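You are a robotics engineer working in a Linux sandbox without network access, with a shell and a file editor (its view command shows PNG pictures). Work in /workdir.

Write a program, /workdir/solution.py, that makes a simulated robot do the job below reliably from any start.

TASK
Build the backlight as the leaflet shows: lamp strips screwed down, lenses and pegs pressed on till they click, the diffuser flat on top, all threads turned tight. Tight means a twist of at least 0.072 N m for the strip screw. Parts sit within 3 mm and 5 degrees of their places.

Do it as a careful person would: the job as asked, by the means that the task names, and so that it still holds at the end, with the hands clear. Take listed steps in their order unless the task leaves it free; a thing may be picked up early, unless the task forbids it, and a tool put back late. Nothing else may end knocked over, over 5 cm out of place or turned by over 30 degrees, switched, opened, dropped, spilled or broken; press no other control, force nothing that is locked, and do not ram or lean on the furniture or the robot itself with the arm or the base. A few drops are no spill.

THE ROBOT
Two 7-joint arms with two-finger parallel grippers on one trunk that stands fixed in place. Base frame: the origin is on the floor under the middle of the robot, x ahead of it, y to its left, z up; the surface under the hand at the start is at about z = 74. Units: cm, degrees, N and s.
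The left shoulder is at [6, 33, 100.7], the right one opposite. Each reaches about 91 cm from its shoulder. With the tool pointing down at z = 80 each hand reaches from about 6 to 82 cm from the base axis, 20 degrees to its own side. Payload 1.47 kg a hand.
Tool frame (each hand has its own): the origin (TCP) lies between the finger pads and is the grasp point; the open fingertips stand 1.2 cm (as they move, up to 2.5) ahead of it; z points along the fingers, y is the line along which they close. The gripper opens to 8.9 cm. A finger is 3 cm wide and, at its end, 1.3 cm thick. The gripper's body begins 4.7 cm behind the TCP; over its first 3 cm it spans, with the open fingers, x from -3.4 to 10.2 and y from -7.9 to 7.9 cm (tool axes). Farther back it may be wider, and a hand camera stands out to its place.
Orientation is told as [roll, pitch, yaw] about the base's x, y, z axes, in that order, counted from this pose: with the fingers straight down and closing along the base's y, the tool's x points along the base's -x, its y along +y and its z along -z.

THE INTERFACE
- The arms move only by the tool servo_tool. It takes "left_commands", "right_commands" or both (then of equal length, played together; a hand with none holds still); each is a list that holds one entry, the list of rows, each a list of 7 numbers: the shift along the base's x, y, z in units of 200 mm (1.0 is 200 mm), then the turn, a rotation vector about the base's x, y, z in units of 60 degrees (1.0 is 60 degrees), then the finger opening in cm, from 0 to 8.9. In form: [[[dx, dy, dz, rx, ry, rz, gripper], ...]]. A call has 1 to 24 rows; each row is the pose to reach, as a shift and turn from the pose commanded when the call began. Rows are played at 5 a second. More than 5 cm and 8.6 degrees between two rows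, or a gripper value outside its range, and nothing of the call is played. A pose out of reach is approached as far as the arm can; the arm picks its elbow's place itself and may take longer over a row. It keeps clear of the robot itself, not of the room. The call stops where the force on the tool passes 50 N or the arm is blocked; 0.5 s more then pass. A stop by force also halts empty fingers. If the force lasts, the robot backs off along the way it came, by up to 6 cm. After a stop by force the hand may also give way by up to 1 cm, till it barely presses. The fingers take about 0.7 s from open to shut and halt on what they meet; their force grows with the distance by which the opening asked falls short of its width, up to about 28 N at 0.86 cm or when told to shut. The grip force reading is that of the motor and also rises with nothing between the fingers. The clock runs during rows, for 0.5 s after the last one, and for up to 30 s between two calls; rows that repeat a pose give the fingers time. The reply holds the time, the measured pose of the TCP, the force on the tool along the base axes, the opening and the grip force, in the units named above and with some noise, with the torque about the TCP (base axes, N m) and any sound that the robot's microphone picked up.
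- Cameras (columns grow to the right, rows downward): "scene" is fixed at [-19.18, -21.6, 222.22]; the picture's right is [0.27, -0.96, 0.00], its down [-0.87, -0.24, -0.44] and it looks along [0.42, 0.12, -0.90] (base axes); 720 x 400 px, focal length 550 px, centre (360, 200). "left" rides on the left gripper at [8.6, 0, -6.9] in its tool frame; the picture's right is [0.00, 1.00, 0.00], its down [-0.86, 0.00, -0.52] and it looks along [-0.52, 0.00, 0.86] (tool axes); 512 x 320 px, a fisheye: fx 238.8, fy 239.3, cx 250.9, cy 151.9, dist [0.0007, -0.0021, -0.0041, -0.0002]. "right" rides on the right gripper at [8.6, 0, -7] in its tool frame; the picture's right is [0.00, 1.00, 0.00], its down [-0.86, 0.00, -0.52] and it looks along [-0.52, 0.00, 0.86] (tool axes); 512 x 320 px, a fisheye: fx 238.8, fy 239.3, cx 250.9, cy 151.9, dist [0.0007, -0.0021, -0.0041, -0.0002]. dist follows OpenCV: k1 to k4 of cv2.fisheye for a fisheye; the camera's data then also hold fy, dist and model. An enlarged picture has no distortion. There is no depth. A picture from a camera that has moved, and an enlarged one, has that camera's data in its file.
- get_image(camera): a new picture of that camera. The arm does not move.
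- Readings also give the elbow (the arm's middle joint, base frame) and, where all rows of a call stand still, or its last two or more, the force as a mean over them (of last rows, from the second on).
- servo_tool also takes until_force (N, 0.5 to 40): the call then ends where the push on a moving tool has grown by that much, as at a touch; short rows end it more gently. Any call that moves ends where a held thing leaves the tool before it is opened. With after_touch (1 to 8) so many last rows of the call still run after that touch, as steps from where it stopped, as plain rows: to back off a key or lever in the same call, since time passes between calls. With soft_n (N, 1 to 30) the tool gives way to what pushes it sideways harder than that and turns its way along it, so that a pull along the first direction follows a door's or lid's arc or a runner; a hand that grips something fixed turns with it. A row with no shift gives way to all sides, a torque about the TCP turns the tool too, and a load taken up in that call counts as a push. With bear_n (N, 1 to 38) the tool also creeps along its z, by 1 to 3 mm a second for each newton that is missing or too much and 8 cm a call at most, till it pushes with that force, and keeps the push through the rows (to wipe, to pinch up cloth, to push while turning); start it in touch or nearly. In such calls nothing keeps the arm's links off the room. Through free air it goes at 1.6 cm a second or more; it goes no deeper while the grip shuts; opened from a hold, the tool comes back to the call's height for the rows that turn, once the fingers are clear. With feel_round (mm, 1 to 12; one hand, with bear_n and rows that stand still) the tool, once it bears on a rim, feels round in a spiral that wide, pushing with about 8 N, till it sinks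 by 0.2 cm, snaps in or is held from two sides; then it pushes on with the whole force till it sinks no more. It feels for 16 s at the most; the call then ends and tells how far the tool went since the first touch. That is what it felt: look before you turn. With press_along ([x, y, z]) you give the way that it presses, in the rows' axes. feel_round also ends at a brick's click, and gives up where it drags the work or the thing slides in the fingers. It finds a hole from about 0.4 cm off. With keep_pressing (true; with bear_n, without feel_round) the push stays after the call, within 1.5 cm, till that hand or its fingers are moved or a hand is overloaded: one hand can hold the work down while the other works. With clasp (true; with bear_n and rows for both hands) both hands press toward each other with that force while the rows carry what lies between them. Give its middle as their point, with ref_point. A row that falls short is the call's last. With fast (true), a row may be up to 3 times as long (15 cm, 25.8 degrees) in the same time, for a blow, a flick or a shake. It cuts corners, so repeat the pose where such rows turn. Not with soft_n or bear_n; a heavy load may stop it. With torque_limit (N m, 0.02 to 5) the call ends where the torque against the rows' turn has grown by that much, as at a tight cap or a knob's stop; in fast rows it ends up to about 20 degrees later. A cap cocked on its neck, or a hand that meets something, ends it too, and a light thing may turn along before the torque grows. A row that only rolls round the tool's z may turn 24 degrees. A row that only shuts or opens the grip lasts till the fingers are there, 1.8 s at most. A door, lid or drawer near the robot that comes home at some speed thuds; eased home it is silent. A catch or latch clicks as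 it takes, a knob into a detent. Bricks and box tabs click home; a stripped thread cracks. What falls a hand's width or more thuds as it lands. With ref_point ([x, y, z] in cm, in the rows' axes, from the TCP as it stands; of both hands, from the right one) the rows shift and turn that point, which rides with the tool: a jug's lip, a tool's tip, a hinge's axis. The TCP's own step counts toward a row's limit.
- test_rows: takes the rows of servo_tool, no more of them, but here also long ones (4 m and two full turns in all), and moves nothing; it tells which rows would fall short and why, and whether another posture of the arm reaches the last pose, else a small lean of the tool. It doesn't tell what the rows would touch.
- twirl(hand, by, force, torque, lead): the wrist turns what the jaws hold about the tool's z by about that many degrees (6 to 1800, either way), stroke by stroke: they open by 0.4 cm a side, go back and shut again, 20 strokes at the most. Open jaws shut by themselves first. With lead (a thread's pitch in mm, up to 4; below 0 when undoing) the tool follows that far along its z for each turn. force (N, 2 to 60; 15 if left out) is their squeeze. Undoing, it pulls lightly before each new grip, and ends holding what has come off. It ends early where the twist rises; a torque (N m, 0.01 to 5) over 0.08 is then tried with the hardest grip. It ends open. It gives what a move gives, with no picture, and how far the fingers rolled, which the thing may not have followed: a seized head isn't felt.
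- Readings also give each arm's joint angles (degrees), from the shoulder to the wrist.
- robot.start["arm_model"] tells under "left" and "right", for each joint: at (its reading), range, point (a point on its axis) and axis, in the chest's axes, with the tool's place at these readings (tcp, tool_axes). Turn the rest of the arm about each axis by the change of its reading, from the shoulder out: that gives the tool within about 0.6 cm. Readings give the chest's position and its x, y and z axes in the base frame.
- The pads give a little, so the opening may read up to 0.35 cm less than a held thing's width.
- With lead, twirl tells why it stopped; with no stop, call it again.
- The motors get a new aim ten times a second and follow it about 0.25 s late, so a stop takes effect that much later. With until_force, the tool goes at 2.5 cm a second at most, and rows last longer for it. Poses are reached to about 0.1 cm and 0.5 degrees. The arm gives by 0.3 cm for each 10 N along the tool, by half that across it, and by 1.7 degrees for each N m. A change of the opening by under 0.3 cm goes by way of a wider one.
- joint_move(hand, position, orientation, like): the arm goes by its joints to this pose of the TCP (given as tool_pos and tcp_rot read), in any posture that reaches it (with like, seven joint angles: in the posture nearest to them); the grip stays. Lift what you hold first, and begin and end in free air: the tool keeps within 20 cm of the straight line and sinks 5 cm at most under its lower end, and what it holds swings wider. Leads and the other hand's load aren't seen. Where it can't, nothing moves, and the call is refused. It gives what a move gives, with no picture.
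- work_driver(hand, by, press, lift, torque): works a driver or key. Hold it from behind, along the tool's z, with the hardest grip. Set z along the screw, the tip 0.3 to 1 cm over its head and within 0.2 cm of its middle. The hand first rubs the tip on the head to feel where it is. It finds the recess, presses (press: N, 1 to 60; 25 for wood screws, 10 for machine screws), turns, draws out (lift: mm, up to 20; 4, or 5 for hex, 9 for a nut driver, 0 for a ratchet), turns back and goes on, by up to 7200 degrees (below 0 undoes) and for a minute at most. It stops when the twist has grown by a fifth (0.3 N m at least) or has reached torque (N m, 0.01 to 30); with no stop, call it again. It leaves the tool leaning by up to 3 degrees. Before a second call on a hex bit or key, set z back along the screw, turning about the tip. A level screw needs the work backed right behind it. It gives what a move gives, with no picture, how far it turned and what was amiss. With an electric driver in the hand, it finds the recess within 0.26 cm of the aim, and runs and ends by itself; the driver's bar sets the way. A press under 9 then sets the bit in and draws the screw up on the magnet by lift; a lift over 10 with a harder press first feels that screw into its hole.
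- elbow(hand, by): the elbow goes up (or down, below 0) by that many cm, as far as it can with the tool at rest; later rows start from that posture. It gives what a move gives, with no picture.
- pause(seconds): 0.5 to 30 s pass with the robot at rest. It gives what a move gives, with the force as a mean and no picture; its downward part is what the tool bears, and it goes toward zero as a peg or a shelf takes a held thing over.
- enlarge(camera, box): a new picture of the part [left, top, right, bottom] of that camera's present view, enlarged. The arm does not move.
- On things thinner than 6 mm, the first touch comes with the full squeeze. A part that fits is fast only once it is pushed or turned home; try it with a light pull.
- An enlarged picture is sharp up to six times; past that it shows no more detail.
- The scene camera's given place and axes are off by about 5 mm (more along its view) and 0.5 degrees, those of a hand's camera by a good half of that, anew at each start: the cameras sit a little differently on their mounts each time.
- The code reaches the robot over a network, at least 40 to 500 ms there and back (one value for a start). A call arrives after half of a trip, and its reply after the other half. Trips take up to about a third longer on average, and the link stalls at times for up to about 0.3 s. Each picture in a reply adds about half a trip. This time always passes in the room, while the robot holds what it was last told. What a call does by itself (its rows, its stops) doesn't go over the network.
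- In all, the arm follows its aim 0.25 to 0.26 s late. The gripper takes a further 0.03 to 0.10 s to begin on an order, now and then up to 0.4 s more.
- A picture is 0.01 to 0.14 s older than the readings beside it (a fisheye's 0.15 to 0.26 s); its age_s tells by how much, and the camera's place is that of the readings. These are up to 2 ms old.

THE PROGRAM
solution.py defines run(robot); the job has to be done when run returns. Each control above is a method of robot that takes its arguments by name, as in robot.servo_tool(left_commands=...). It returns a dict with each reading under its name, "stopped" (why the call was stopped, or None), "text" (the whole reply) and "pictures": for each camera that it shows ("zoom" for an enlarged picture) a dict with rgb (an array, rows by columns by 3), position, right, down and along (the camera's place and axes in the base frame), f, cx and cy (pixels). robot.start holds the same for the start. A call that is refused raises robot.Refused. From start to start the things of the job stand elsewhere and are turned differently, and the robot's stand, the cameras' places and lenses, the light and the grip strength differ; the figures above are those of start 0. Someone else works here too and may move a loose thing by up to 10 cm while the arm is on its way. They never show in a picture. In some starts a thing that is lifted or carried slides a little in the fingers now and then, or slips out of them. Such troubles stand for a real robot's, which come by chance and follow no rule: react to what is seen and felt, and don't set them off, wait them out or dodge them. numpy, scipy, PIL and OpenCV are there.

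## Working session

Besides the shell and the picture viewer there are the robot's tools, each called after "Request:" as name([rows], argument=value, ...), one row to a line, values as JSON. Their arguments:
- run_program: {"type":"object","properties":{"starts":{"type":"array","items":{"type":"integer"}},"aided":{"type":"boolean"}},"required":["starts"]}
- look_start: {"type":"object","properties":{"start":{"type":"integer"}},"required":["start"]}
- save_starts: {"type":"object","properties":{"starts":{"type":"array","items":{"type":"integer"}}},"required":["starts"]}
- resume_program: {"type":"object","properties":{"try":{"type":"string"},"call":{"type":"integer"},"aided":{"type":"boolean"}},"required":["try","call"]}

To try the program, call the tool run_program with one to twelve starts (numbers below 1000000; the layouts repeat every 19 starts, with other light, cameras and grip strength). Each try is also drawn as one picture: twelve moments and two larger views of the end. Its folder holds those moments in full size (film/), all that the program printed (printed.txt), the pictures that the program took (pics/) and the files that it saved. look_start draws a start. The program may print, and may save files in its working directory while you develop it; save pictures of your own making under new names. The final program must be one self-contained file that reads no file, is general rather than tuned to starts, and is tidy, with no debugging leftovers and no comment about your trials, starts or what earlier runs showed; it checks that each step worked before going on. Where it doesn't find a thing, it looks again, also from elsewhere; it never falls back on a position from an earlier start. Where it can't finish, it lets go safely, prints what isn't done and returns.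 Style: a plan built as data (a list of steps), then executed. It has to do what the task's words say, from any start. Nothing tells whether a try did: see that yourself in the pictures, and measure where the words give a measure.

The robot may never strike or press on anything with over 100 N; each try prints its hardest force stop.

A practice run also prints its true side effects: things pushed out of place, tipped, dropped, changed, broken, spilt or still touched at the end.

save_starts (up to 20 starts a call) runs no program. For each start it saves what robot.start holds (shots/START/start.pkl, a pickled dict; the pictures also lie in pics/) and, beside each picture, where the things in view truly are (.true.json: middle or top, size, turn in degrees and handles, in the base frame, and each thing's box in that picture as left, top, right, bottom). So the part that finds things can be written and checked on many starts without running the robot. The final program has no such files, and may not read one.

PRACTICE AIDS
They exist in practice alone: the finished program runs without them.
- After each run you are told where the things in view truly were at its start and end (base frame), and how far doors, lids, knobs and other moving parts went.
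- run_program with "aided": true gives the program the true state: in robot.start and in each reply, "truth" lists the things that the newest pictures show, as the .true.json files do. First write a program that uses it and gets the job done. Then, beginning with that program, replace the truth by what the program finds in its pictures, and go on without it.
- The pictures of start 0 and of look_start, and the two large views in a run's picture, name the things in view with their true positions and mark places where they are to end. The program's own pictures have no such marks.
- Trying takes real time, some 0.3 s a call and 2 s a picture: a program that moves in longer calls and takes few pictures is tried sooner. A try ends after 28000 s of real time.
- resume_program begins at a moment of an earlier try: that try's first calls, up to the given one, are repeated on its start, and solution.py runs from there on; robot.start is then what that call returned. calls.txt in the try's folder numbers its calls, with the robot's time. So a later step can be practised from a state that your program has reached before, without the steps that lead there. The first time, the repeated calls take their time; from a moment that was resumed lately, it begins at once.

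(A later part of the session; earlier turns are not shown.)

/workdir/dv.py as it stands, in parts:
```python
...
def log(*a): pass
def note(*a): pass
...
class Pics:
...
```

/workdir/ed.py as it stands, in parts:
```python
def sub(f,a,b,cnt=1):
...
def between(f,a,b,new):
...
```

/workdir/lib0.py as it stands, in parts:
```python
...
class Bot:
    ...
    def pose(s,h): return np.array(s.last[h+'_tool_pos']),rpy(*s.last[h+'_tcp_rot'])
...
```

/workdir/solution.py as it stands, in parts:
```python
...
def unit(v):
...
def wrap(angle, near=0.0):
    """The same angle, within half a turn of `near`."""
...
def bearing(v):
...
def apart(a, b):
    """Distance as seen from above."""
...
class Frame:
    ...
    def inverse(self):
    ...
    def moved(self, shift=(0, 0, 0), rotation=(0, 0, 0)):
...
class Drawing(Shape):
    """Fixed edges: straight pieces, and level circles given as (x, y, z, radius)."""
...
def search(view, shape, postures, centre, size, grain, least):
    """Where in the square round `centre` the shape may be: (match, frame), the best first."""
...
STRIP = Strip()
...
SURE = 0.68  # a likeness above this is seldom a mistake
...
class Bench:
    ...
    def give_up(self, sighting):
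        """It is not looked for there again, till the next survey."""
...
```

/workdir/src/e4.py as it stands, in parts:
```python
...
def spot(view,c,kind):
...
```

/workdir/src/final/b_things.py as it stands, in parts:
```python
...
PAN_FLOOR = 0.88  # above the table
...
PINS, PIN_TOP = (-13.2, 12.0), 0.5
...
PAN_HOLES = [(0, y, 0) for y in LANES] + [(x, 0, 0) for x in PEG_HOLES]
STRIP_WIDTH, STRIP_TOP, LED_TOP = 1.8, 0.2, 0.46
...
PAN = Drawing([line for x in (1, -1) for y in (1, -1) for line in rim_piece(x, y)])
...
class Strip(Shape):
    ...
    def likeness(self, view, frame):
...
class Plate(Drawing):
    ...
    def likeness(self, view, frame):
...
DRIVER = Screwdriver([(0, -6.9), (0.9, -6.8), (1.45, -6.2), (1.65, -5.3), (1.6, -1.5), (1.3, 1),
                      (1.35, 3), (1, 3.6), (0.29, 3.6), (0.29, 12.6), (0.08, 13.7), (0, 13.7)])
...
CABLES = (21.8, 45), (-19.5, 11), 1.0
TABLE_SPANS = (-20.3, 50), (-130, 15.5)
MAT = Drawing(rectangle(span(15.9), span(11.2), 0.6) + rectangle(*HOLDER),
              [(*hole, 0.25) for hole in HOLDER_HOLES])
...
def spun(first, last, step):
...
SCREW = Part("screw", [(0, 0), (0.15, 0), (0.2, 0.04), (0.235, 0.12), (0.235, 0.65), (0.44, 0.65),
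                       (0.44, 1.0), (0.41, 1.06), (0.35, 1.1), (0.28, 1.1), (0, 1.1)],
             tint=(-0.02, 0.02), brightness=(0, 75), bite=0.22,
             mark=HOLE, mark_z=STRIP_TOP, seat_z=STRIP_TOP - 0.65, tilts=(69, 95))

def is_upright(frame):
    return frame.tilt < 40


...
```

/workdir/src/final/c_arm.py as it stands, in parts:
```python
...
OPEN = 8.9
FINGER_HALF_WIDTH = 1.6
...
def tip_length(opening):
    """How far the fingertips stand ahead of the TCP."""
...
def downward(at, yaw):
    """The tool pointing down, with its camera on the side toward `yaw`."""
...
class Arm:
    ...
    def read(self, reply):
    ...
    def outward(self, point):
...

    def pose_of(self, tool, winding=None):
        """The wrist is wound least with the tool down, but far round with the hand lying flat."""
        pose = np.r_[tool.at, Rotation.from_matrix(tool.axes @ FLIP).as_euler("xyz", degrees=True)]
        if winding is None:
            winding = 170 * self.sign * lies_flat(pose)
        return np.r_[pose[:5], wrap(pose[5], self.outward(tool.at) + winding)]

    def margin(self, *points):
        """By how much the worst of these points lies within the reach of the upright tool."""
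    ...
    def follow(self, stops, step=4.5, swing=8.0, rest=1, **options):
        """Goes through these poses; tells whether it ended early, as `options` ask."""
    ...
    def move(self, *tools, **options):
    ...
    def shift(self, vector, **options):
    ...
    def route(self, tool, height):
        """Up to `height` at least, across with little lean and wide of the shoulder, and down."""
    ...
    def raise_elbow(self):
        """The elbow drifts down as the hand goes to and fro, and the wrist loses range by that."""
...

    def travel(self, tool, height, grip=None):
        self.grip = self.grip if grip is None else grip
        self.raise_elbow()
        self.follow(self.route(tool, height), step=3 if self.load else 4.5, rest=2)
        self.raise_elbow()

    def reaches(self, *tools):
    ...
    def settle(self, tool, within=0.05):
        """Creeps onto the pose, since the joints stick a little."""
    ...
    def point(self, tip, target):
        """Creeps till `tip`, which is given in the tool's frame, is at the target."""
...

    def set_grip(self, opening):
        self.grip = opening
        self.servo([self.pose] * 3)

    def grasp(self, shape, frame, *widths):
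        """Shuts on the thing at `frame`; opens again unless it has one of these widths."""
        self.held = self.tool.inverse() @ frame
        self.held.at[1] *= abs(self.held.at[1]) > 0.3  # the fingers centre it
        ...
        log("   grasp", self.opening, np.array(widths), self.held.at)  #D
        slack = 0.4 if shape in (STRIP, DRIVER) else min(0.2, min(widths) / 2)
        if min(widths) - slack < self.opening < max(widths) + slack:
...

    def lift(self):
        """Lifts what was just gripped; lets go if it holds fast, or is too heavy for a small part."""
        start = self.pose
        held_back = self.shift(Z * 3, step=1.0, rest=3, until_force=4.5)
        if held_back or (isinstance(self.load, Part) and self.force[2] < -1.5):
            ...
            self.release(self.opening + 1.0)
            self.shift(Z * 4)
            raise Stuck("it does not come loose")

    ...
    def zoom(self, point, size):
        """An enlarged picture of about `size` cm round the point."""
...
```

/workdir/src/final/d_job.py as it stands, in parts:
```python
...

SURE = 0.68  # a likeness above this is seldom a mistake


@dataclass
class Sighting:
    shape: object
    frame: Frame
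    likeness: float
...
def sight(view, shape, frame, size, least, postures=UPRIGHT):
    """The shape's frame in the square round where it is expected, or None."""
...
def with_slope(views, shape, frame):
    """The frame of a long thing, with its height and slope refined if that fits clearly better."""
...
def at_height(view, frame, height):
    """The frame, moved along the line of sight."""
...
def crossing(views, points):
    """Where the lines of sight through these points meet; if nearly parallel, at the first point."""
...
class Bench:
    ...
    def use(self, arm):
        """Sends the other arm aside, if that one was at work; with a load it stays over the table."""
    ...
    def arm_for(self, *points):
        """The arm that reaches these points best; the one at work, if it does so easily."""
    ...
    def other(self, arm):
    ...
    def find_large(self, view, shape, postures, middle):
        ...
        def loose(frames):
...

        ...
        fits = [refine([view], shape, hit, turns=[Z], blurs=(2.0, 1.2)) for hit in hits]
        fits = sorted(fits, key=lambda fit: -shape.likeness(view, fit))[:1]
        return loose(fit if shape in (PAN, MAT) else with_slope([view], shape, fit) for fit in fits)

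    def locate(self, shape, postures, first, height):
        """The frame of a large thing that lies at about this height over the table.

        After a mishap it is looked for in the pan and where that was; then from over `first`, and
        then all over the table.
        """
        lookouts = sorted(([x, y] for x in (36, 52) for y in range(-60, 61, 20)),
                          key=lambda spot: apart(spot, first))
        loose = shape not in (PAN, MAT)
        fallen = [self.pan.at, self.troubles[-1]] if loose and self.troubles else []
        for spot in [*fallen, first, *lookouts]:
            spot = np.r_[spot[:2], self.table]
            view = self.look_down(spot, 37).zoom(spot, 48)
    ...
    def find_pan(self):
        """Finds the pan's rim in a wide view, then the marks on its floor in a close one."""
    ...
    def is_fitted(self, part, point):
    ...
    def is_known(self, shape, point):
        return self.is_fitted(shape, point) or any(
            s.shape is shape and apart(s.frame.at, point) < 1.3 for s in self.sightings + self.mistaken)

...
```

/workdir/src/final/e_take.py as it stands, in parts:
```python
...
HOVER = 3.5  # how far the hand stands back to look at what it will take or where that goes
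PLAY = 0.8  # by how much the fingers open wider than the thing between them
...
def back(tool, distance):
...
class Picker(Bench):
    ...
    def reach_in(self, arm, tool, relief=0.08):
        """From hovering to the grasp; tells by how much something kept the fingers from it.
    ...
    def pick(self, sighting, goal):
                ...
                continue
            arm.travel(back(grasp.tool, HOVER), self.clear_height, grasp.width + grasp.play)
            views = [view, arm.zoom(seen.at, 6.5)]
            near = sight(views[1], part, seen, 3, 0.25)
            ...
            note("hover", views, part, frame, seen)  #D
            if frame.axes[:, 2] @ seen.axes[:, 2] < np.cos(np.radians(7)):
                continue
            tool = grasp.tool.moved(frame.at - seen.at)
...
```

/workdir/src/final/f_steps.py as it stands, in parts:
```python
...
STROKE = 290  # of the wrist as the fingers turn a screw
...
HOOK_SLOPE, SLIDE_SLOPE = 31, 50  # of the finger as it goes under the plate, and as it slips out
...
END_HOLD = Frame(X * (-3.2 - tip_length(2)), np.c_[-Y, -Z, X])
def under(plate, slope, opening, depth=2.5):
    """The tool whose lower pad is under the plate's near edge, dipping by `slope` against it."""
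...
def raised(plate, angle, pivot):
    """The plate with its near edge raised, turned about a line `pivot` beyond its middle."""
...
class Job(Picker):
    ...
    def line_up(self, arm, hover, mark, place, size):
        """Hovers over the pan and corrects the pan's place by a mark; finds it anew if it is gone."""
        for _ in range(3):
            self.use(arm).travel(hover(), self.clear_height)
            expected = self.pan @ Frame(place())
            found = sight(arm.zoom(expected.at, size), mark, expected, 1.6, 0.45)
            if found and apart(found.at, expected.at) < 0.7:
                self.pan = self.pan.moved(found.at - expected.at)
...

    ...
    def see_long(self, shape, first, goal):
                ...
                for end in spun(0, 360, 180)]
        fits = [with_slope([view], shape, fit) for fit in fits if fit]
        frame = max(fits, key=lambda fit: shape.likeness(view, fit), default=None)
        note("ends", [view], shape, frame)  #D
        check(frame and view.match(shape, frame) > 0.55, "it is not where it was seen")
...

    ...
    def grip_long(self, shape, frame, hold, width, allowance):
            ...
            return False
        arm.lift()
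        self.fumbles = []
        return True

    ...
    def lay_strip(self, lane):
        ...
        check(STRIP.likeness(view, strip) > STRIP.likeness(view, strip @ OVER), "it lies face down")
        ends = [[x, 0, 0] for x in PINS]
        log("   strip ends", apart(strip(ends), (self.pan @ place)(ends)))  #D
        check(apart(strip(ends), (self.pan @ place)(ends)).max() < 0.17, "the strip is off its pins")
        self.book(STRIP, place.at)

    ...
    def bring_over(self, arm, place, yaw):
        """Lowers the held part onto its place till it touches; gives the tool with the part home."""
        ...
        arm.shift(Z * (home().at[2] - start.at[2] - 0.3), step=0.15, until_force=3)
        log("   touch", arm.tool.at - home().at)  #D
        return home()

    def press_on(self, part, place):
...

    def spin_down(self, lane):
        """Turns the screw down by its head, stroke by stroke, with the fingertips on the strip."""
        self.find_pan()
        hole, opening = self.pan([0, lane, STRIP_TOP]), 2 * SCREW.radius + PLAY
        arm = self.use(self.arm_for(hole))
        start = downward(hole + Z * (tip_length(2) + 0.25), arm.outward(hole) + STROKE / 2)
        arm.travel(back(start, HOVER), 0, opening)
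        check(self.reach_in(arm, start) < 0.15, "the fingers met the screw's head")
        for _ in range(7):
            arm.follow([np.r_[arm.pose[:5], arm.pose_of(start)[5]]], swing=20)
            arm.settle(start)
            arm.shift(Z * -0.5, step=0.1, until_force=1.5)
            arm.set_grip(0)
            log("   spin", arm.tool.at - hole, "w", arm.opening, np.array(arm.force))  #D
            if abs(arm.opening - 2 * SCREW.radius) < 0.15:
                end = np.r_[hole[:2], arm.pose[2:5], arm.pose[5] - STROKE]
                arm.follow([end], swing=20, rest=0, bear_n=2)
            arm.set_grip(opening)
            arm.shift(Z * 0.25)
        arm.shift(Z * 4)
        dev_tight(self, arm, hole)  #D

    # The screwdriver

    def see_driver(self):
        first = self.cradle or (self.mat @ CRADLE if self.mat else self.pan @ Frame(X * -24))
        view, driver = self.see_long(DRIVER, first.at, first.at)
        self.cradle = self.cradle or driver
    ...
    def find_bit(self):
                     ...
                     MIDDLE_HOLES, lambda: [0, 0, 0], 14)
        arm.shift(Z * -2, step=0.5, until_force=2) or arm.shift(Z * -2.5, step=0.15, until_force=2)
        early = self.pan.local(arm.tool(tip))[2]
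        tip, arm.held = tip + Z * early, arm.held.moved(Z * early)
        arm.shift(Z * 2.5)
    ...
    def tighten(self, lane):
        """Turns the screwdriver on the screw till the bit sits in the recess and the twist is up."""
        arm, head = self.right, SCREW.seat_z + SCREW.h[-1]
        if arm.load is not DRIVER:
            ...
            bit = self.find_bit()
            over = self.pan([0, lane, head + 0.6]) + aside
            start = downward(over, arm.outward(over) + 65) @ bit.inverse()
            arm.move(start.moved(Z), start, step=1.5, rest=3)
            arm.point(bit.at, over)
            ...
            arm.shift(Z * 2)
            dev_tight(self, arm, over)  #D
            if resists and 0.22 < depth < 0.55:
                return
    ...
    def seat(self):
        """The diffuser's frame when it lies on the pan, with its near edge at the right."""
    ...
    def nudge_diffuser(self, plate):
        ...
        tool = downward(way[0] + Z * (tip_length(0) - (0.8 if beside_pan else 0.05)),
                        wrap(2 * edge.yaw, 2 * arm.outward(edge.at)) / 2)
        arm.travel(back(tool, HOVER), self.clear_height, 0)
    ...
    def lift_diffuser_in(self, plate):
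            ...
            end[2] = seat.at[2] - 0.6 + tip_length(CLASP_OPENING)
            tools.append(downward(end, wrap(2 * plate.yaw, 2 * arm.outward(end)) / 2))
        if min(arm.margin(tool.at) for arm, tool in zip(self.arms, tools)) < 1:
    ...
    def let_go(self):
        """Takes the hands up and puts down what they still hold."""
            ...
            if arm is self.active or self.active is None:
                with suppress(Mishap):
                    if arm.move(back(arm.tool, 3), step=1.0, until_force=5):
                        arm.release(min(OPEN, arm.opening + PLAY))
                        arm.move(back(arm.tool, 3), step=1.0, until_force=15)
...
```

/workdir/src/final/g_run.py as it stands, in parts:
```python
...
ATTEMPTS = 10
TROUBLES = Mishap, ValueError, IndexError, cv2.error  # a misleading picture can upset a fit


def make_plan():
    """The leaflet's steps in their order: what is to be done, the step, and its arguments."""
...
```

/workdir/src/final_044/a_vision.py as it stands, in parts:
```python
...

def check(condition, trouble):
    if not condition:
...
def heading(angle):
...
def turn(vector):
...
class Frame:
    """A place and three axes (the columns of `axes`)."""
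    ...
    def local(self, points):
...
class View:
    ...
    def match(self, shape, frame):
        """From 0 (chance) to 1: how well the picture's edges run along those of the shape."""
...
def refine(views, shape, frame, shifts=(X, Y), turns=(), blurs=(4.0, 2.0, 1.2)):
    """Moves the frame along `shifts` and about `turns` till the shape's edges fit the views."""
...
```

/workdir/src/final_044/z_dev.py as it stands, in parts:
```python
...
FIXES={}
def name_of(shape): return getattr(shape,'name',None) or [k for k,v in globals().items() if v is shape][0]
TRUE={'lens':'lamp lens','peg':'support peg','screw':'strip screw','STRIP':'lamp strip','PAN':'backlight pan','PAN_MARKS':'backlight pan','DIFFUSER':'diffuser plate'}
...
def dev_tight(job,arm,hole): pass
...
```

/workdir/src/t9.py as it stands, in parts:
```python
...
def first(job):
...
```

```bash
cd /workdir; cp -r src/final src/final_045; cat ed.py; python3 - <<'E'
exec(open('ed.py').read())
sub('b_things.py','TABLE_SPANS = (-20.3, 50), (-130, 15.5)','TABLE_SPANS = (-20.3, 50), (-60, 17.5)')
# resting pose of the screwdriver
sub('d_job.py','''        fits = sorted(fits, key=lambda fit: -shape.likeness(view, fit))[:1]
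        return loose(fit if shape in (PAN, MAT) else with_slope([view], shape, fit) for fit in fits)
''','''        fits = sorted(fits, key=lambda fit: -shape.likeness(view, fit))[:1]
        return fits if shape in (PAN, MAT) else loose(self.at_rest(view, shape, fit) for fit in fits)

    def at_rest(self, view, shape, frame):
        """A level fit, given its height and slope; the screwdriver's follow from what it lies on."""
        along, slopes = np.linspace(*DRIVER.h[[0, -1]], 60), np.linspace(-0.5, 0.5, 51)
        for _ in range(3 * (shape is DRIVER)):
            ground = [self.ground(frame(X * x)) for x in along] + np.interp(along, DRIVER.h, DRIVER.r)
            heights = (ground - np.outer(slopes, along)).max(axis=1)
            slope = np.degrees(slopes[heights.argmin()])
            axes = turn(Z * frame.yaw) @ turn(Y * -slope * (abs(slope) > 6))
            frame = at_height(view, Frame(frame.at, axes), heights.min())
            frame = refine([view], shape, frame, turns=[Z], blurs=(3.0, 1.5))
        return with_slope([view], shape, frame)
''')
sub('f_steps.py','fits = [with_slope([view], shape, fit) for fit in fits if fit]\n        frame = max(fits, key=lambda fit: shape.likeness(view, fit), default=None)\n        note("ends"','fits = [self.at_rest(view, shape, fit) for fit in fits if fit]\n        frame = max(fits, key=lambda fit: shape.likeness(view, fit), default=None)\n        note("ends"')
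E
python3 - <<'E'
from dv import *
import re
class B(Bench):
    def __init__(s): pass
for run in '107','104','108','99','95','97':
    t=open(f'runs/045_start{run}/out.txt').read(); P=Pics('045_start'+run)
    st=[eval(l)[1] for l in open(f'runs/045_start{run}/states.txt')][4]
    b=B(); F=lambda f:Frame(f[0],np.array(f[1])); b.pan=F(st['pan']); b.mat=F(st['mat']); b.table=st['table']
    fs=[x for x in P.fits if x[1]=='DRIVER']
    n=0
    for k,(tag,_,ii,at,ax) in enumerate(fs):
        if tag!='ends' or n>2: continue
        n+=1
        v=P[ii[0]]; old=Frame(at,ax); new=b.at_rest(v,DRIVER,Frame(at,turn(Z*old.yaw)))
        nxt=fs[k+1] if k+1<len(fs) else None
        o=[run,ii,old.at.round(1),round(old.tilt),round(v.match(DRIVER,old),2),'->',new.at.round(1),round(new.tilt),round(v.match(DRIVER,new),2)]
        if nxt and nxt[0]=='sight':
            w=P[nxt[2][0]]; s=[sight(w,DRIVER,f,2,0.0) for f in (old,new)]
            o+=['hover',[round(float(w.match(DRIVER,x)),2) if x else None for x in s]]
            if s[1]:
                fr=refine([v,w],DRIVER,Frame(crossing([v,w],[new.at,s[1].at]),new.axes),(X,Y,Z),[new.axes[:,1],Z],(3.0,1.2)); o+=[fr.at.round(1),round(fr.tilt),round(w.match(DRIVER,fr),2)]
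        print(*o)
E
```

```text
def sub(f,a,b,cnt=1):
    p='/workdir/src/final/'+f; s=open(p).read(); assert a in s,(f,a); open(p,'w').write(s.replace(a,b,cnt))
def between(f,a,b,new):
    p='/workdir/src/final/'+f; s=open(p).read(); i=s.index(a); j=s.index(b,i); open(p,'w').write(s[:i]+new+s[j:])
107 [77] [36.2  8.3 75.2] 2 0.84 -> [36.2  8.3 75.9] 0 0.8 hover [0.7, 0.71] [36.2  8.3 75.7] 2 0.73
107 [85] [ 51.8 -24.6  74.7] 0 0.81 -> [ 52.  -24.7  77.7] 19 0.8 hover [0.4, 0.72] [ 52.  -24.7  77.3] 19 0.85
107 [91] [ 52.  -24.6  74.3] 3 0.79 -> [ 52.  -24.7  77.7] 19 0.81
104 [101] [46.2  8.3 76. ] 0 0.77 -> [46.2  8.3 75.9] 0 0.77 hover [0.65, 0.66] [46.1  8.3 75.4] 2 0.69
104 [109] [ 42.  -25.   76.3] 1 0.78 -> [ 42.  -25.   76.4] 0 0.78 hover [0.75, 0.71] [ 42.  -25.1  76.4] 2 0.71
104 [115] [ 41.8 -24.8  76.5] 2 0.78 -> [ 41.9 -24.7  76.4] 0 0.75 hover [0.73, 0.73] [ 41.8 -24.8  76.6] 2 0.72
108 [75] [41.2  3.4 76. ] 0 0.77 -> [41.2  3.4 75.9] 0 0.77 hover [0.69, 0.7] [41.1  3.4 75.5] 2 0.72
108 [83] [ 43.6 -34.2  76. ] 0 0.83 -> [ 43.6 -34.2  75.8] 2 0.85 hover [0.73, 0.77] [ 43.7 -34.2  75.6] 3 0.76
108 [88] [41.3  3.5 76. ] 0 0.79 -> [41.3  3.5 75.9] 0 0.8 hover [0.62, 0.63] [41.2  3.5 75.3] 1 0.77
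99 [75] [41.2 18.3 76. ] 0 0.8 -> [41.2 18.3 75.9] 0 0.8 hover [0.64, 0.64] [41.1 18.3 75.5] 2 0.7
99 [83] [34.2  0.2 78.5] 2 0.78 -> [34.5  0.  78.2] 13 0.79 hover [0.62, 0.76] [34.5 -0.  78.4] 11 0.75
99 [88] [41.3 18.2 76. ] 0 0.75 -> [41.3 18.2 75.9] 0 0.75 hover [0.71, 0.7] [41.2 18.2 75.7] 2 0.72
95 [59] [36.3 13.3 75.3] 3 0.85 -> [36.3 13.3 76. ] 0 0.8 hover [0.73, 0.73] [36.2 13.4 75.8] 2 0.74
95 [67] [ 34.1 -22.2  77.3] 0 0.81 -> [ 34.2 -22.1  77.3] 9 0.81 hover [0.61, 0.77] [ 34.2 -22.2  77.3] 10 0.73
95 [72] [36.2 13.5 76. ] 0 0.77 -> [36.2 13.5 76. ] 0 0.78 hover [0.73, 0.74] [36.1 13.4 75.7] 2 0.73
97 [90] [36.3  8.2 76. ] 0 0.8 -> [36.2  8.2 75.9] 0 0.8 hover [0.67, 0.67] [36.2  8.3 75.6] 2 0.72
97 [97] [36.1  8.3 76. ] 0 0.76 -> [36.1  8.3 75.9] 0 0.76
```

```bash
cd /workdir; python3 - <<'E'
exec(open('ed.py').read())
# lifting along a given way
sub('c_arm.py','''    def lift(self):
        """Lifts what was just gripped; lets go if it holds fast, or is too heavy for a small part."""
        start = self.pose
        held_back = self.shift(Z * 3, step=1.0, rest=3, until_force=4.5)''','''    def lift(self, up=Z):
        """Lifts what was just gripped; lets go if it holds fast, or is too heavy for a small part."""
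        start = self.pose
        held_back = self.shift(up * 3, step=1.0, rest=3, until_force=4.5)''')
sub('c_arm.py','''            self.shift(Z * 4)
            raise Stuck''','''            self.shift(up * 4)
            raise Stuck''')
sub('f_steps.py','''        arm.lift()
        self.fumbles = []''','''        arm.lift(-arm.tool.axes[:, 2] if hold is END_HOLD else Z)
        self.fumbles = []''')
sub('c_arm.py','slack = 0.4 if shape in (STRIP, DRIVER) else min(0.2, min(widths) / 2)','slack = {STRIP: 0.4, DRIVER: 0.6}.get(shape, min(0.2, min(widths) / 2))')
# guarded travel
sub('c_arm.py','''    def travel(self, tool, height, grip=None):
        self.grip = self.grip if grip is None else grip
        self.raise_elbow()
        self.follow(self.route(tool, height), step=3 if self.load else 4.5, rest=2)
        self.raise_elbow()
''','''    def travel(self, tool, height, grip=None, **options):
        """Goes there by way of `height`; tells whether it ended early, as `options` ask."""
        self.grip = self.grip if grip is None else grip
        self.raise_elbow()
        if self.follow(self.route(tool, height), 3 if self.load else 4.5, rest=2, **options):
            return True
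        self.raise_elbow()
        return False
''')
sub('e_take.py','''            arm.travel(back(grasp.tool, HOVER), self.clear_height, grasp.width + grasp.play)
            views = [view, arm.zoom(seen.at, 6.5)]''','''            doubtful = sighting.likeness < SURE  # it may be a piece of something larger
            if arm.travel(back(grasp.tool, HOVER), self.clear_height, grasp.width + grasp.play,
                          **dict(until_force=5) if doubtful else {}):
                break
            views = [view, arm.zoom(seen.at, 6.5)]''')
sub('e_take.py','''            if frame.axes[:, 2] @ seen.axes[:, 2] < np.cos(np.radians(7)):
                continue''','''            if doubtful and part.likeness(views[1], frame) < 0.3:
                return self.give_up(sighting)
            if frame.axes[:, 2] @ seen.axes[:, 2] < np.cos(np.radians(7)):
                continue''')
# the bit's creep
sub('f_steps.py','''            over = self.pan([0, lane, head + 0.6]) + aside
''','''            over = self.pan([0, lane, head + 0.6]) + aside
            over -= 0.1 * heading(arm.outward(over) + 30)  # the tip creeps that way as the wrist turns
''')
sub('f_steps.py','''        with suppress(Mishap):
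            self.let_go()
        for arm in self.arms:''','''        for _ in range(3):
            with suppress(*TROUBLES):
                self.let_go()
                break
        for arm in self.arms:''')
sub('g_run.py','''TROUBLES = Mishap, ValueError, IndexError, cv2.error  # a misleading picture can upset a fit
''','')
sub('a_vision.py','''def check(condition, trouble):''','''TROUBLES = Mishap, ValueError, IndexError, cv2.error  # a misleading picture can upset a fit


def check(condition, trouble):''')
E
cat build.sh; ./build.sh final; awk 'length>100' solution.py | wc -l; wc -l solution.py; python3 -m pyflakes solution.py 2>&1 | head
```

```text
#!/bin/bash
# build.sh dev [extra.py ...] | build.sh final
cd /workdir/src/final
if [ "$1" = final ]; then cat [a-g]_*.py | grep -v '#D$' > /workdir/solution.py
else shift; cat [a-g]_*.py z_dev.py > /workdir/solution.py; for f in "$@"; do cat /workdir/$f >> /workdir/solution.py; done; fi
cd /workdir && python3 -m py_compile solution.py && python3 -m pyflakes solution.py 2>/dev/null | head; wc -l solution.py
2148 solution.py
41
2148 solution.py
python3.13: No module named pyflakes
```

```bash
cd /workdir; python3 - <<'E'
exec(open('ed.py').read())
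between('f_steps.py','    def spin_down(self, lane):','    # The screwdriver\n','''    def spin_down(self, lane):
        """Turns the screw down by its head, stroke by stroke, with the fingertips on the strip."""
        self.find_pan()
        hole, opening = self.pan([0, lane, STRIP_TOP]), 2 * SCREW.radius + PLAY
        arm = self.use(self.arm_for(hole))
        start = downward(hole + Z * (tip_length(2) + 0.25), arm.outward(hole) + STROKE / 2)
        arm.travel(back(start, HOVER), 0, opening)
        check(self.reach_in(arm, start) < 0.15, "the fingers met the screw's head")
        for _ in range(7):
            arm.follow([np.r_[arm.pose[:5], arm.pose_of(start)[5]]], swing=20)
            arm.settle(start)
            foot = arm.feel(0.5, step=0.1, force=1.5)
            arm.set_grip(0)
            log("   spin", arm.tool.at - hole, "w", arm.opening, np.array(arm.force))  #D
            if abs(arm.opening - 2 * SCREW.radius) < 0.15:
                end = np.r_[hole[:2], arm.pose[2:5], arm.pose[5] - STROKE]
                arm.follow([end], swing=20, rest=0, bear_n=2)
            arm.set_grip(opening)
            arm.shift(Z * 0.25)
        arm.shift(Z)
        arm.set_grip(0)
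        rise = arm.feel(1.3, step=0.1, force=1.5) - foot
        log("   head", rise)  #D
        arm.shift(Z * 4)
        check(abs(rise - SCREW_HEAD) < 0.3, "its head is not down on the strip")

''')
sub('c_arm.py','''    def set_grip(self, opening):''','''    def feel(self, depth, step, force):
        """Goes down till the fingertips touch, by `depth` at most; gives their height."""
        self.shift(Z * -depth, step=step, until_force=force)
        return self.tool.at[2] - tip_length(self.opening)

    def set_grip(self, opening):''')
sub('b_things.py','''

def is_upright(frame):''','''SCREW_HEAD = 0.45  # its height


def is_upright(frame):''')
sub('f_steps.py','arm, head = self.right, SCREW.seat_z + SCREW.h[-1]','arm, head = self.right, STRIP_TOP + SCREW_HEAD')
sub('f_steps.py','''        arm.shift(Z * -2.5, step=0.15, until_force=2)
        height, offset = arm.tool.at[2] - tool.at[2], seat.local(tool.at) * [1, 1, 0]
''','''        height = arm.feel(2.5, step=0.15, force=2) - seat.at[2]
        offset = seat.local(tool.at) * [1, 1, 0]
''')
sub('f_steps.py','            dev_tight(self, arm, over)  #D\n','')
E
python3 -c "
from dv import *
print(SCREW.seat_z+SCREW.h[-1], STRIP_TOP+SCREW_HEAD)"; grep -n -B3 -A4 "SCREW_HEAD =" src/final/b_things.py; cd src/final; for f in [a-g]_*.py; do grep -v '#D$' $f | awk -v f=$f 'length>100{print f": "$0}'; done
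```

```text
0.6500000000000001 0.65
186-                       (0.44, 1.0), (0.41, 1.06), (0.35, 1.1), (0.28, 1.1), (0, 1.1)],
187-             tint=(-0.02, 0.02), brightness=(0, 75), bite=0.22,
188-             mark=HOLE, mark_z=STRIP_TOP, seat_z=STRIP_TOP - 0.65, tilts=(69, 95))
189:SCREW_HEAD = 0.45  # its height
190-
191-
192-def is_upright(frame):
193-    return frame.tilt < 40
b_things.py:     """The screwdriver's shaft and its crossed blades, from the tip, as the hand's camera sees them."""
b_things.py:         goes_on = max(view.match(self, frame.moved(step)) for step in (aside, -aside))  # like a rail
c_arm.py:         return point + heading(self.outward(point)) * (np.clip(distance, nearest, farthest) - distance)
c_arm.py:         """Lifts what was just gripped; lets go if it holds fast, or is too heavy for a small part."""
d_job.py:     found = search(view, shape, [axes @ frame.axes for axes in postures], frame.at, size, grain, 0.2)
d_job.py:     return np.interp(frame.tilt, [0, 1, 7, 40, 140, 180], [0, 1, 0.08, 0.05, 0.05, 0.11]) + 0.04 * propped
d_job.py:     """Where the lines of sight through these points meet; if nearly parallel, at the first point."""
d_job.py:         """Sends the other arm aside, if that one was at work; with a load it stays over the table."""
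d_job.py:         return fits if shape in (PAN, MAT) else loose(self.at_rest(view, shape, fit) for fit in fits)
d_job.py:         """A level fit, given its height and slope; the screwdriver's follow from what it lies on."""
d_job.py:             ground = [self.ground(frame(X * x)) for x in along] + np.interp(along, DRIVER.h, DRIVER.r)
d_job.py:         """The round things that show in the pan: fitted parts, and the holes that are still open."""
d_job.py:         holes = [(*hole, 0.25) for hole in PAN_HOLES if all(apart(hole, part) > 1 for part in parts)]
d_job.py:         pan = self.locate(PAN, spun(-135, -44, 2), self.pan.at if self.pan else (42, -14), PAN_FLOOR)
d_job.py:         for along, height, side in (-4, 18, 0), (-1, 9, 0), (-6, 9, 100), (-11, 9, 0), (-6, 9, -100):
d_job.py:             s.shape is shape and apart(s.frame.at, point) < 1.3 for s in self.sightings + self.mistaken)
d_job.py:                 hits = search(view, part, postures, middle, 15, part.radius / 11, 0.45 - self.leniency)
d_job.py:         for x, beside in (33, 16), (33, 40), (59, 40), (59, 16), (59, -8), (33, -8), (33, -32), (59, -32):
d_job.py:             ranked = sorted((s for s in self.sightings if s.shape is shape), key=lambda s: -s.likeness)
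e_take.py:     """The tool with the frame's origin `offset` from the pads' middle and `bite` behind their ends."""
e_take.py:     by_corner = [(lean, bite + inset - FINGER_HALF_WIDTH, bite + deeper, 0.6 - 3 * min(inset, deeper))
e_take.py:         """Puts the held part down in a free bay; a lying one so that either hand can take its foot."""
f_steps.py:         """Hovers over the pan and corrects the pan's place by a mark; finds it anew if it is gone."""
f_steps.py:         """Hovers at the best of the ways (arm, hold, goal) and looks again; gives frame and hold."""
f_steps.py:             tried = sum(max(0, 4 - apart(fingers, other).min(axis=1).mean()) for other in self.fumbles)
f_steps.py:         ways = [(arm, face @ hold, goal @ face) for arm, hold, goal in product(self.arms, holds, goals)]
f_steps.py:                 rub = [tool.moved(radius * heading(50 * k) + Z * height, Z * 4 * radius * np.sin(1.3 * k))
f_steps.py:         check(apart(strip(ends), (self.pan @ place)(ends)).max() < 0.17, "the strip is off its pins")
f_steps.py:         """Lowers the held part onto its place till it touches; gives the tool with the part home."""
f_steps.py:         yaw = min(self.pan.yaw + np.array([0, 180]), key=lambda yaw: abs(wrap(yaw - arm.outward(goal))))
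f_steps.py:         """Turns the screwdriver on the screw till the bit sits in the recess and the twist is up."""
f_steps.py:             over -= 0.1 * heading(arm.outward(over) + 30)  # the tip creeps that way as the wrist turns
f_steps.py:         check(not arm.move(before, hooked, step=1.5, until_force=6), "the finger met something under it")
f_steps.py:         check(arm.grasp(DIFFUSER, arm.tool @ PINCHED, DIFFUSER_THICKNESS), "it is not in the fingers")
f_steps.py:         arm.move(*[under(hinge @ Frame(axes=turn(Y * -angle)) @ hinge.inverse() @ plate, slope, OPEN)
f_steps.py:                    for angle, slope in np.linspace((0, 0), (fall, fall + SLIDE_SLOPE - plate.tilt), 9)],
f_steps.py:         excess, edge = max(((-(plate @ spot).local(seat(spot.at))[0], plate @ spot) for spot in spots
f_steps.py:         free = all(self.reach_in(arm, tool, relief=0.03) < 0.55 for arm, tool in zip(self.arms, tools))
f_steps.py:             up, across = np.array([0, 0, 1.5, 0]), np.r_[(seat.at - middle)[:2], 0, seat.yaw - plate.yaw]
f_steps.py:             arm.shift(unit((arm.tool.at - self.other(arm).tool.at) * [1, 1, 0]) * 0.5, until_force=4)
f_steps.py:         """Looks and feels whether the plate lies flat between the guides; works it in till it does."""
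```

```bash
cd /workdir; python3 - <<'E'
exec(open('ed.py').read())
b,c,d,e,f='b_things.py','c_arm.py','d_job.py','e_take.py','f_steps.py'
sub(b,"its crossed blades, from the tip, as the hand's camera sees them.","crossed blades, from the tip, as the hand's camera sees them.")
sub(b,'''        goes_on = max(view.match(self, frame.moved(step)) for step in (aside, -aside))  # like a rail
        return likeness - max(0, goes_on - 0.15) - self.plainness''','''        like_a_rail = max(view.match(self, frame.moved(step)) for step in (aside, -aside))
        return likeness - max(0, like_a_rail - 0.15) - self.plainness''')
sub(c,'''        return point + heading(self.outward(point)) * (np.clip(distance, nearest, farthest) - distance)''','''        change = np.clip(distance, nearest, farthest) - distance
        return point + change * heading(self.outward(point))''')
sub(c,"Lifts what was just gripped; lets go if it holds fast, or is too heavy for a small part.","Lifts what was gripped; lets go if it holds fast, or is too heavy for a small part.")
sub(d,'''    found = search(view, shape, [axes @ frame.axes for axes in postures], frame.at, size, grain, 0.2)''','''    turned = [axes @ frame.axes for axes in postures]
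    found = search(view, shape, turned, frame.at, size, grain, 0.2)''')
sub(d,'''    return np.interp(frame.tilt, [0, 1, 7, 40, 140, 180], [0, 1, 0.08, 0.05, 0.05, 0.11]) + 0.04 * propped''','''    by_tilt = np.interp(frame.tilt, [0, 1, 7, 40, 140, 180], [0, 1, 0.08, 0.05, 0.05, 0.11])
    return by_tilt + 0.04 * propped''')
sub(d,"Where the lines of sight through these points meet; if nearly parallel, at the first point.","Where the lines of sight through these points meet; if nearly parallel, near the first.")
sub(d,"Sends the other arm aside, if that one was at work; with a load it stays over the table.","Sends the other arm aside, if it was at work; with a load it stays over the table.")
sub(d,'''        return fits if shape in (PAN, MAT) else loose(self.at_rest(view, shape, fit) for fit in fits)''','''        if shape in (PAN, MAT):
            return fits
        return loose(self.at_rest(view, shape, fit) for fit in fits)''')
sub(d,"A level fit, given its height and slope; the screwdriver's follow from what it lies on.","Gives a level fit its height and slope; the screwdriver's follow from the ground.")
sub(d,'''            ground = [self.ground(frame(X * x)) for x in along] + np.interp(along, DRIVER.h, DRIVER.r)
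            heights = (ground - np.outer(slopes, along)).max(axis=1)''','''            lowest = [self.ground(frame(X * x)) + np.interp(x, DRIVER.h, DRIVER.r) for x in along]
            heights = (lowest - np.outer(slopes, along)).max(axis=1)''')
sub(d,"The round things that show in the pan: fitted parts, and the holes that are still open.","The round things that show in the pan: fitted parts, and holes that are still open.")
sub(d,'''        holes = [(*hole, 0.25) for hole in PAN_HOLES if all(apart(hole, part) > 1 for part in parts)]
        marks = Drawing(circles=parts + holes)
        marks.name = "PAN_MARKS"  #D
        return marks
''','''        holes = [(*hole, 0.25) for hole in PAN_HOLES
                 if all(apart(hole, part) > 1 for part in parts)]
        return Drawing(circles=parts + holes)
''')
sub(d,'''        pan = self.locate(PAN, spun(-135, -44, 2), self.pan.at if self.pan else (42, -14), PAN_FLOOR)''','''        first = self.pan.at if self.pan else AHEAD
        pan = self.locate(PAN, spun(-135, -44, 2), first, PAN_FLOOR)''')
sub(d,'''SURE = 0.68  # a likeness above this is seldom a mistake
''','''SURE = 0.68  # a likeness above this is seldom a mistake
AHEAD = (42, -14)  # where the search for the pan begins
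# The places to look from for small parts: x, and y from the pan's middle.
LOOKOUTS = (33, 16), (33, 40), (59, 40), (59, 16), (59, -8), (33, -8), (33, -32), (59, -32)
# The poses in which a camera is checked: along the pan, above it, and the wrist's turn.
CHECK_POSES = (-4, 18, 0), (-1, 9, 0), (-6, 9, 100), (-11, 9, 0), (-6, 9, -100)
''')
sub(d,'for along, height, side in (-4, 18, 0), (-1, 9, 0), (-6, 9, 100), (-11, 9, 0), (-6, 9, -100):','for along, height, side in CHECK_POSES:')
sub(d,'for x, beside in (33, 16), (33, 40), (59, 40), (59, 16), (59, -8), (33, -8), (33, -32), (59, -32):','for x, beside in LOOKOUTS:')
sub(d,'''        return self.is_fitted(shape, point) or any(
            s.shape is shape and apart(s.frame.at, point) < 1.3 for s in self.sightings + self.mistaken)''','''        seen = [s.frame.at for s in self.sightings + self.mistaken if s.shape is shape]
        return self.is_fitted(shape, point) or any(apart(spot, point) < 1.3 for spot in seen)''')
sub(d,'''                hits = search(view, part, postures, middle, 15, part.radius / 11, 0.45 - self.leniency)''','''                grain, least = part.radius / 11, 0.45 - self.leniency
                hits = search(view, part, postures, middle, 15, grain, least)''')
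sub(d,'''            ranked = sorted((s for s in self.sightings if s.shape is shape), key=lambda s: -s.likeness)
''','''            ranked = [s for s in self.sightings if s.shape is shape]
            ranked.sort(key=lambda s: -s.likeness)
''')
sub(e,"The tool with the frame's origin `offset` from the pads' middle and `bite` behind their ends.","The tool that has the frame `offset` from the pads' middle and `bite` behind their ends.")
sub(e,'''    by_corner = [(lean, bite + inset - FINGER_HALF_WIDTH, bite + deeper, 0.6 - 3 * min(inset, deeper))
                 for lean in (-30, -38, -46) for inset, deeper in product((0, 0.1, 0.2), repeat=2)]''','''    by_corner = [(lean, bite + inset - FINGER_HALF_WIDTH, bite + more, 0.6 - 3 * min(inset, more))
                 for lean in (-30, -38, -46) for inset, more in product((0, 0.1, 0.2), repeat=2)]''')
sub(e,"Puts the held part down in a free bay; a lying one so that either hand can take its foot.","Puts the held part in a free bay; a lying one so that either hand can take its foot.")
sub(f,"Hovers over the pan and corrects the pan's place by a mark; finds it anew if it is gone.","Hovers over the pan and corrects its place by a mark; finds it anew if that is gone.")
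sub(f,"Hovers at the best of the ways (arm, hold, goal) and looks again; gives frame and hold.","Hovers at the best way (arm, hold, goal) and looks again; gives frame and hold.")
sub(f,'''            tried = sum(max(0, 4 - apart(fingers, other).min(axis=1).mean()) for other in self.fumbles)''','''            tried = sum(max(0, 4 - apart(fingers, old).min(axis=1).mean()) for old in self.fumbles)''')
sub(f,'''        ways = [(arm, face @ hold, goal @ face) for arm, hold, goal in product(self.arms, holds, goals)]''','''        ways = product(self.arms, [face @ hold for hold in holds], [goal @ face for goal in goals])''')
sub(f,'''                rub = [tool.moved(radius * heading(50 * k) + Z * height, Z * 4 * radius * np.sin(1.3 * k))
                       for k in range(20)]
                arm.move(*rub, tool.moved(Z * height), bear_n=2)''','''                on_top = tool.moved(Z * height)
                rub = [on_top.moved(radius * heading(50 * k), Z * 4 * radius * np.sin(1.3 * k))
                       for k in range(20)]
                arm.move(*rub, on_top, bear_n=2)''')
sub(f,'''        ends = [[x, 0, 0] for x in PINS]
        log("   strip ends", apart(strip(ends), (self.pan @ place)(ends)))  #D
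        check(apart(strip(ends), (self.pan @ place)(ends)).max() < 0.17, "the strip is off its pins")''','''        holes = np.outer(PINS, X)
        misses = apart(strip(holes), (self.pan @ place)(holes))
        log("   strip ends", misses)  #D
        check(misses.max() < 0.17, "the strip is off its pins")''')
sub(f,"Lowers the held part onto its place till it touches; gives the tool with the part home.","Lowers the held part till it touches its place; gives the tool with the part home.")
sub(f,'''        yaw = min(self.pan.yaw + np.array([0, 180]), key=lambda yaw: abs(wrap(yaw - arm.outward(goal))))
        home = self.bring_over(arm, place, yaw)''','''        home = self.bring_over(arm, place, arm.in_line(self.pan.yaw, goal))
        self.bring_over(arm, place, arm.in_line(self.pan.yaw, goal))  #F''')
sub(c,'''    def pose_of(self, tool, winding=None):''','''    def in_line(self, yaw, point):
        """This yaw or the opposite one, whichever winds the wrist less at the point."""
        return wrap(2 * yaw, 2 * self.outward(point)) / 2

    def pose_of(self, tool, winding=None):''')
sub(f,'wrap(2 * edge.yaw, 2 * arm.outward(edge.at)) / 2)','arm.in_line(edge.yaw, edge.at))')
sub(f,'wrap(2 * plate.yaw, 2 * arm.outward(end)) / 2)','arm.in_line(plate.yaw, end))')
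sub(f,"Turns the screwdriver on the screw till the bit sits in the recess and the twist is up.","Turns the screwdriver on the screw till the bit is in the recess and the twist is up.")
sub(f,'''            over -= 0.1 * heading(arm.outward(over) + 30)  # the tip creeps that way as the wrist turns''','''            over -= 0.1 * heading(arm.outward(over) + 30)  # the turning tip creeps outward''')
sub(f,'''        check(not arm.move(before, hooked, step=1.5, until_force=6), "the finger met something under it")''','''        blocked = arm.move(before, hooked, step=1.5, until_force=6)
        check(not blocked, "the finger met something under it")''')
sub(f,'"it is not in the fingers")','"the fingers missed it")')
sub(f,'''        arm.move(*[under(hinge @ Frame(axes=turn(Y * -angle)) @ hinge.inverse() @ plate, slope, OPEN)
                   for angle, slope in np.linspace((0, 0), (fall, fall + SLIDE_SLOPE - plate.tilt), 9)],
                 step=1.2, swing=5)''','''        stages = np.linspace((0, 0), (fall, fall + SLIDE_SLOPE - plate.tilt), 9)
        arm.move(*[under(raised(hinge, -angle, 0) @ hinge.inverse() @ plate, slope, OPEN)
                   for angle, slope in stages], step=1.2, swing=5)''')
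sub(f,'''        excess, edge = max(((-(plate @ spot).local(seat(spot.at))[0], plate @ spot) for spot in spots
                            if self.arm_for(plate(spot.at)).margin(plate(spot.at)) > 0),
                           key=lambda push: push[0])''','''        pushes = [(-(plate @ spot).local(seat(spot.at))[0], plate @ spot) for spot in spots
                  if any(arm.margin(plate(spot.at)) > 0 for arm in self.arms)]
        excess, edge = max(pushes, key=lambda push: push[0])''')
sub(f,'''        free = all(self.reach_in(arm, tool, relief=0.03) < 0.55 for arm, tool in zip(self.arms, tools))''','''        free = all(self.reach_in(*way, relief=0.03) < 0.55 for way in zip(self.arms, tools))''')
sub(f,'''            up, across = np.array([0, 0, 1.5, 0]), np.r_[(seat.at - middle)[:2], 0, seat.yaw - plate.yaw]''','''            up = np.array([0, 0, 1.5, 0])
            across = np.r_[(seat.at - middle)[:2], 0, seat.yaw - plate.yaw]''')
sub(f,'''            arm.shift(unit((arm.tool.at - self.other(arm).tool.at) * [1, 1, 0]) * 0.5, until_force=4)''','''            arm.shift(0.5 * heading(bearing(arm.tool.at - self.other(arm).tool.at)), until_force=4)''')
sub(f,"Looks and feels whether the plate lies flat between the guides; works it in till it does.","Looks and feels whether the plate lies flat between the guides; if not, works it in.")
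sub('z_dev.py',"or [k for k,v in globals().items() if v is shape][0]","or ([k for k,v in globals().items() if v is shape]+['PAN_MARKS'])[0]")
E
cat > build.sh <<'E'
#!/bin/bash
# build.sh dev [extra.py ...] | build.sh final
cd /workdir/src/final
if [ "$1" = final ]; then cat [a-g]_*.py | grep -v '#D$' | sed 's/  #F$//' > /workdir/solution.py
else shift; cat [a-g]_*.py z_dev.py | grep -v '#F$' > /workdir/solution.py; for f in "$@"; do cat /workdir/$f >> /workdir/solution.py; done; fi
cd /workdir && python3 -m py_compile solution.py; wc -l solution.py
E
python3 - <<'E'
exec(open('ed.py').read())
sub('f_steps.py','home = self.bring_over(arm, place, arm.in_line(self.pan.yaw, goal))\n','home = self.bring_over(arm, place, arm.in_line(self.pan.yaw, goal))  #D\n')
sub('f_steps.py','''        log("   touch", arm.tool.at - home().at)  #D
        return home()
''','''        log("   touch", arm.tool.at - home().at)  #D
        return home()  #D
''')
sub('f_steps.py',"Lowers the held part till it touches its place; gives the tool with the part home.","Lowers the held part onto its place till it touches.")
E
./build.sh final; awk 'length>100' solution.py; python3 - <<'E'
import ast,re,collections
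src=open('/workdir/solution.py').read(); t=ast.parse(src)
names=collections.Counter(re.findall(r'[A-Za-z_]\w*',src))
print('once:',[n.name for n in ast.walk(t) if isinstance(n,(ast.FunctionDef,ast.ClassDef)) and names[n.name]<2])
print('const once:',[n.id for n in ast.walk(t) if isinstance(n,ast.Name) and isinstance(n.ctx,ast.Store) and names[n.id]<2])
print('attr once:',[n.attr for n in ast.walk(t) if isinstance(n,ast.Attribute) and isinstance(n.ctx,ast.Store) and names[n.attr]<2])
# unused locals, undefined globals
import builtins,symtable
top=symtable.symtable(src,'s','exec'); G={s.get_name() for s in top.get_symbols() if s.is_assigned() or s.is_imported() or s.is_namespace()}
def walk(tb):
    for s in tb.get_symbols():
        if s.is_global() and s.is_referenced() and s.get_name() not in G and not hasattr(builtins,s.get_name()): print('UNDEF',tb.get_name(),s.get_name())
    for c in tb.get_children(): walk(c)
walk(top)
for fn in ast.walk(t):
    if isinstance(fn,ast.FunctionDef):
        st={n.id for n in ast.walk(fn) if isinstance(n,ast.Name) and isinstance(n.ctx,ast.Store)}|{a.arg for a in fn.args.args}
        ld={n.id for n in ast.walk(fn) if isinstance(n,ast.Name) and isinstance(n.ctx,ast.Load)}
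        u=st-ld-{'_','self'}
        if u: print('unused',fn.name,u)
E
```

```text
2177 solution.py
once: ['__call__', '__matmul__']
const once: []
attr once: []
unused edges {'eye'}
```

```bash
cd /workdir; ./build.sh dev
```

```text
2304 solution.py
```

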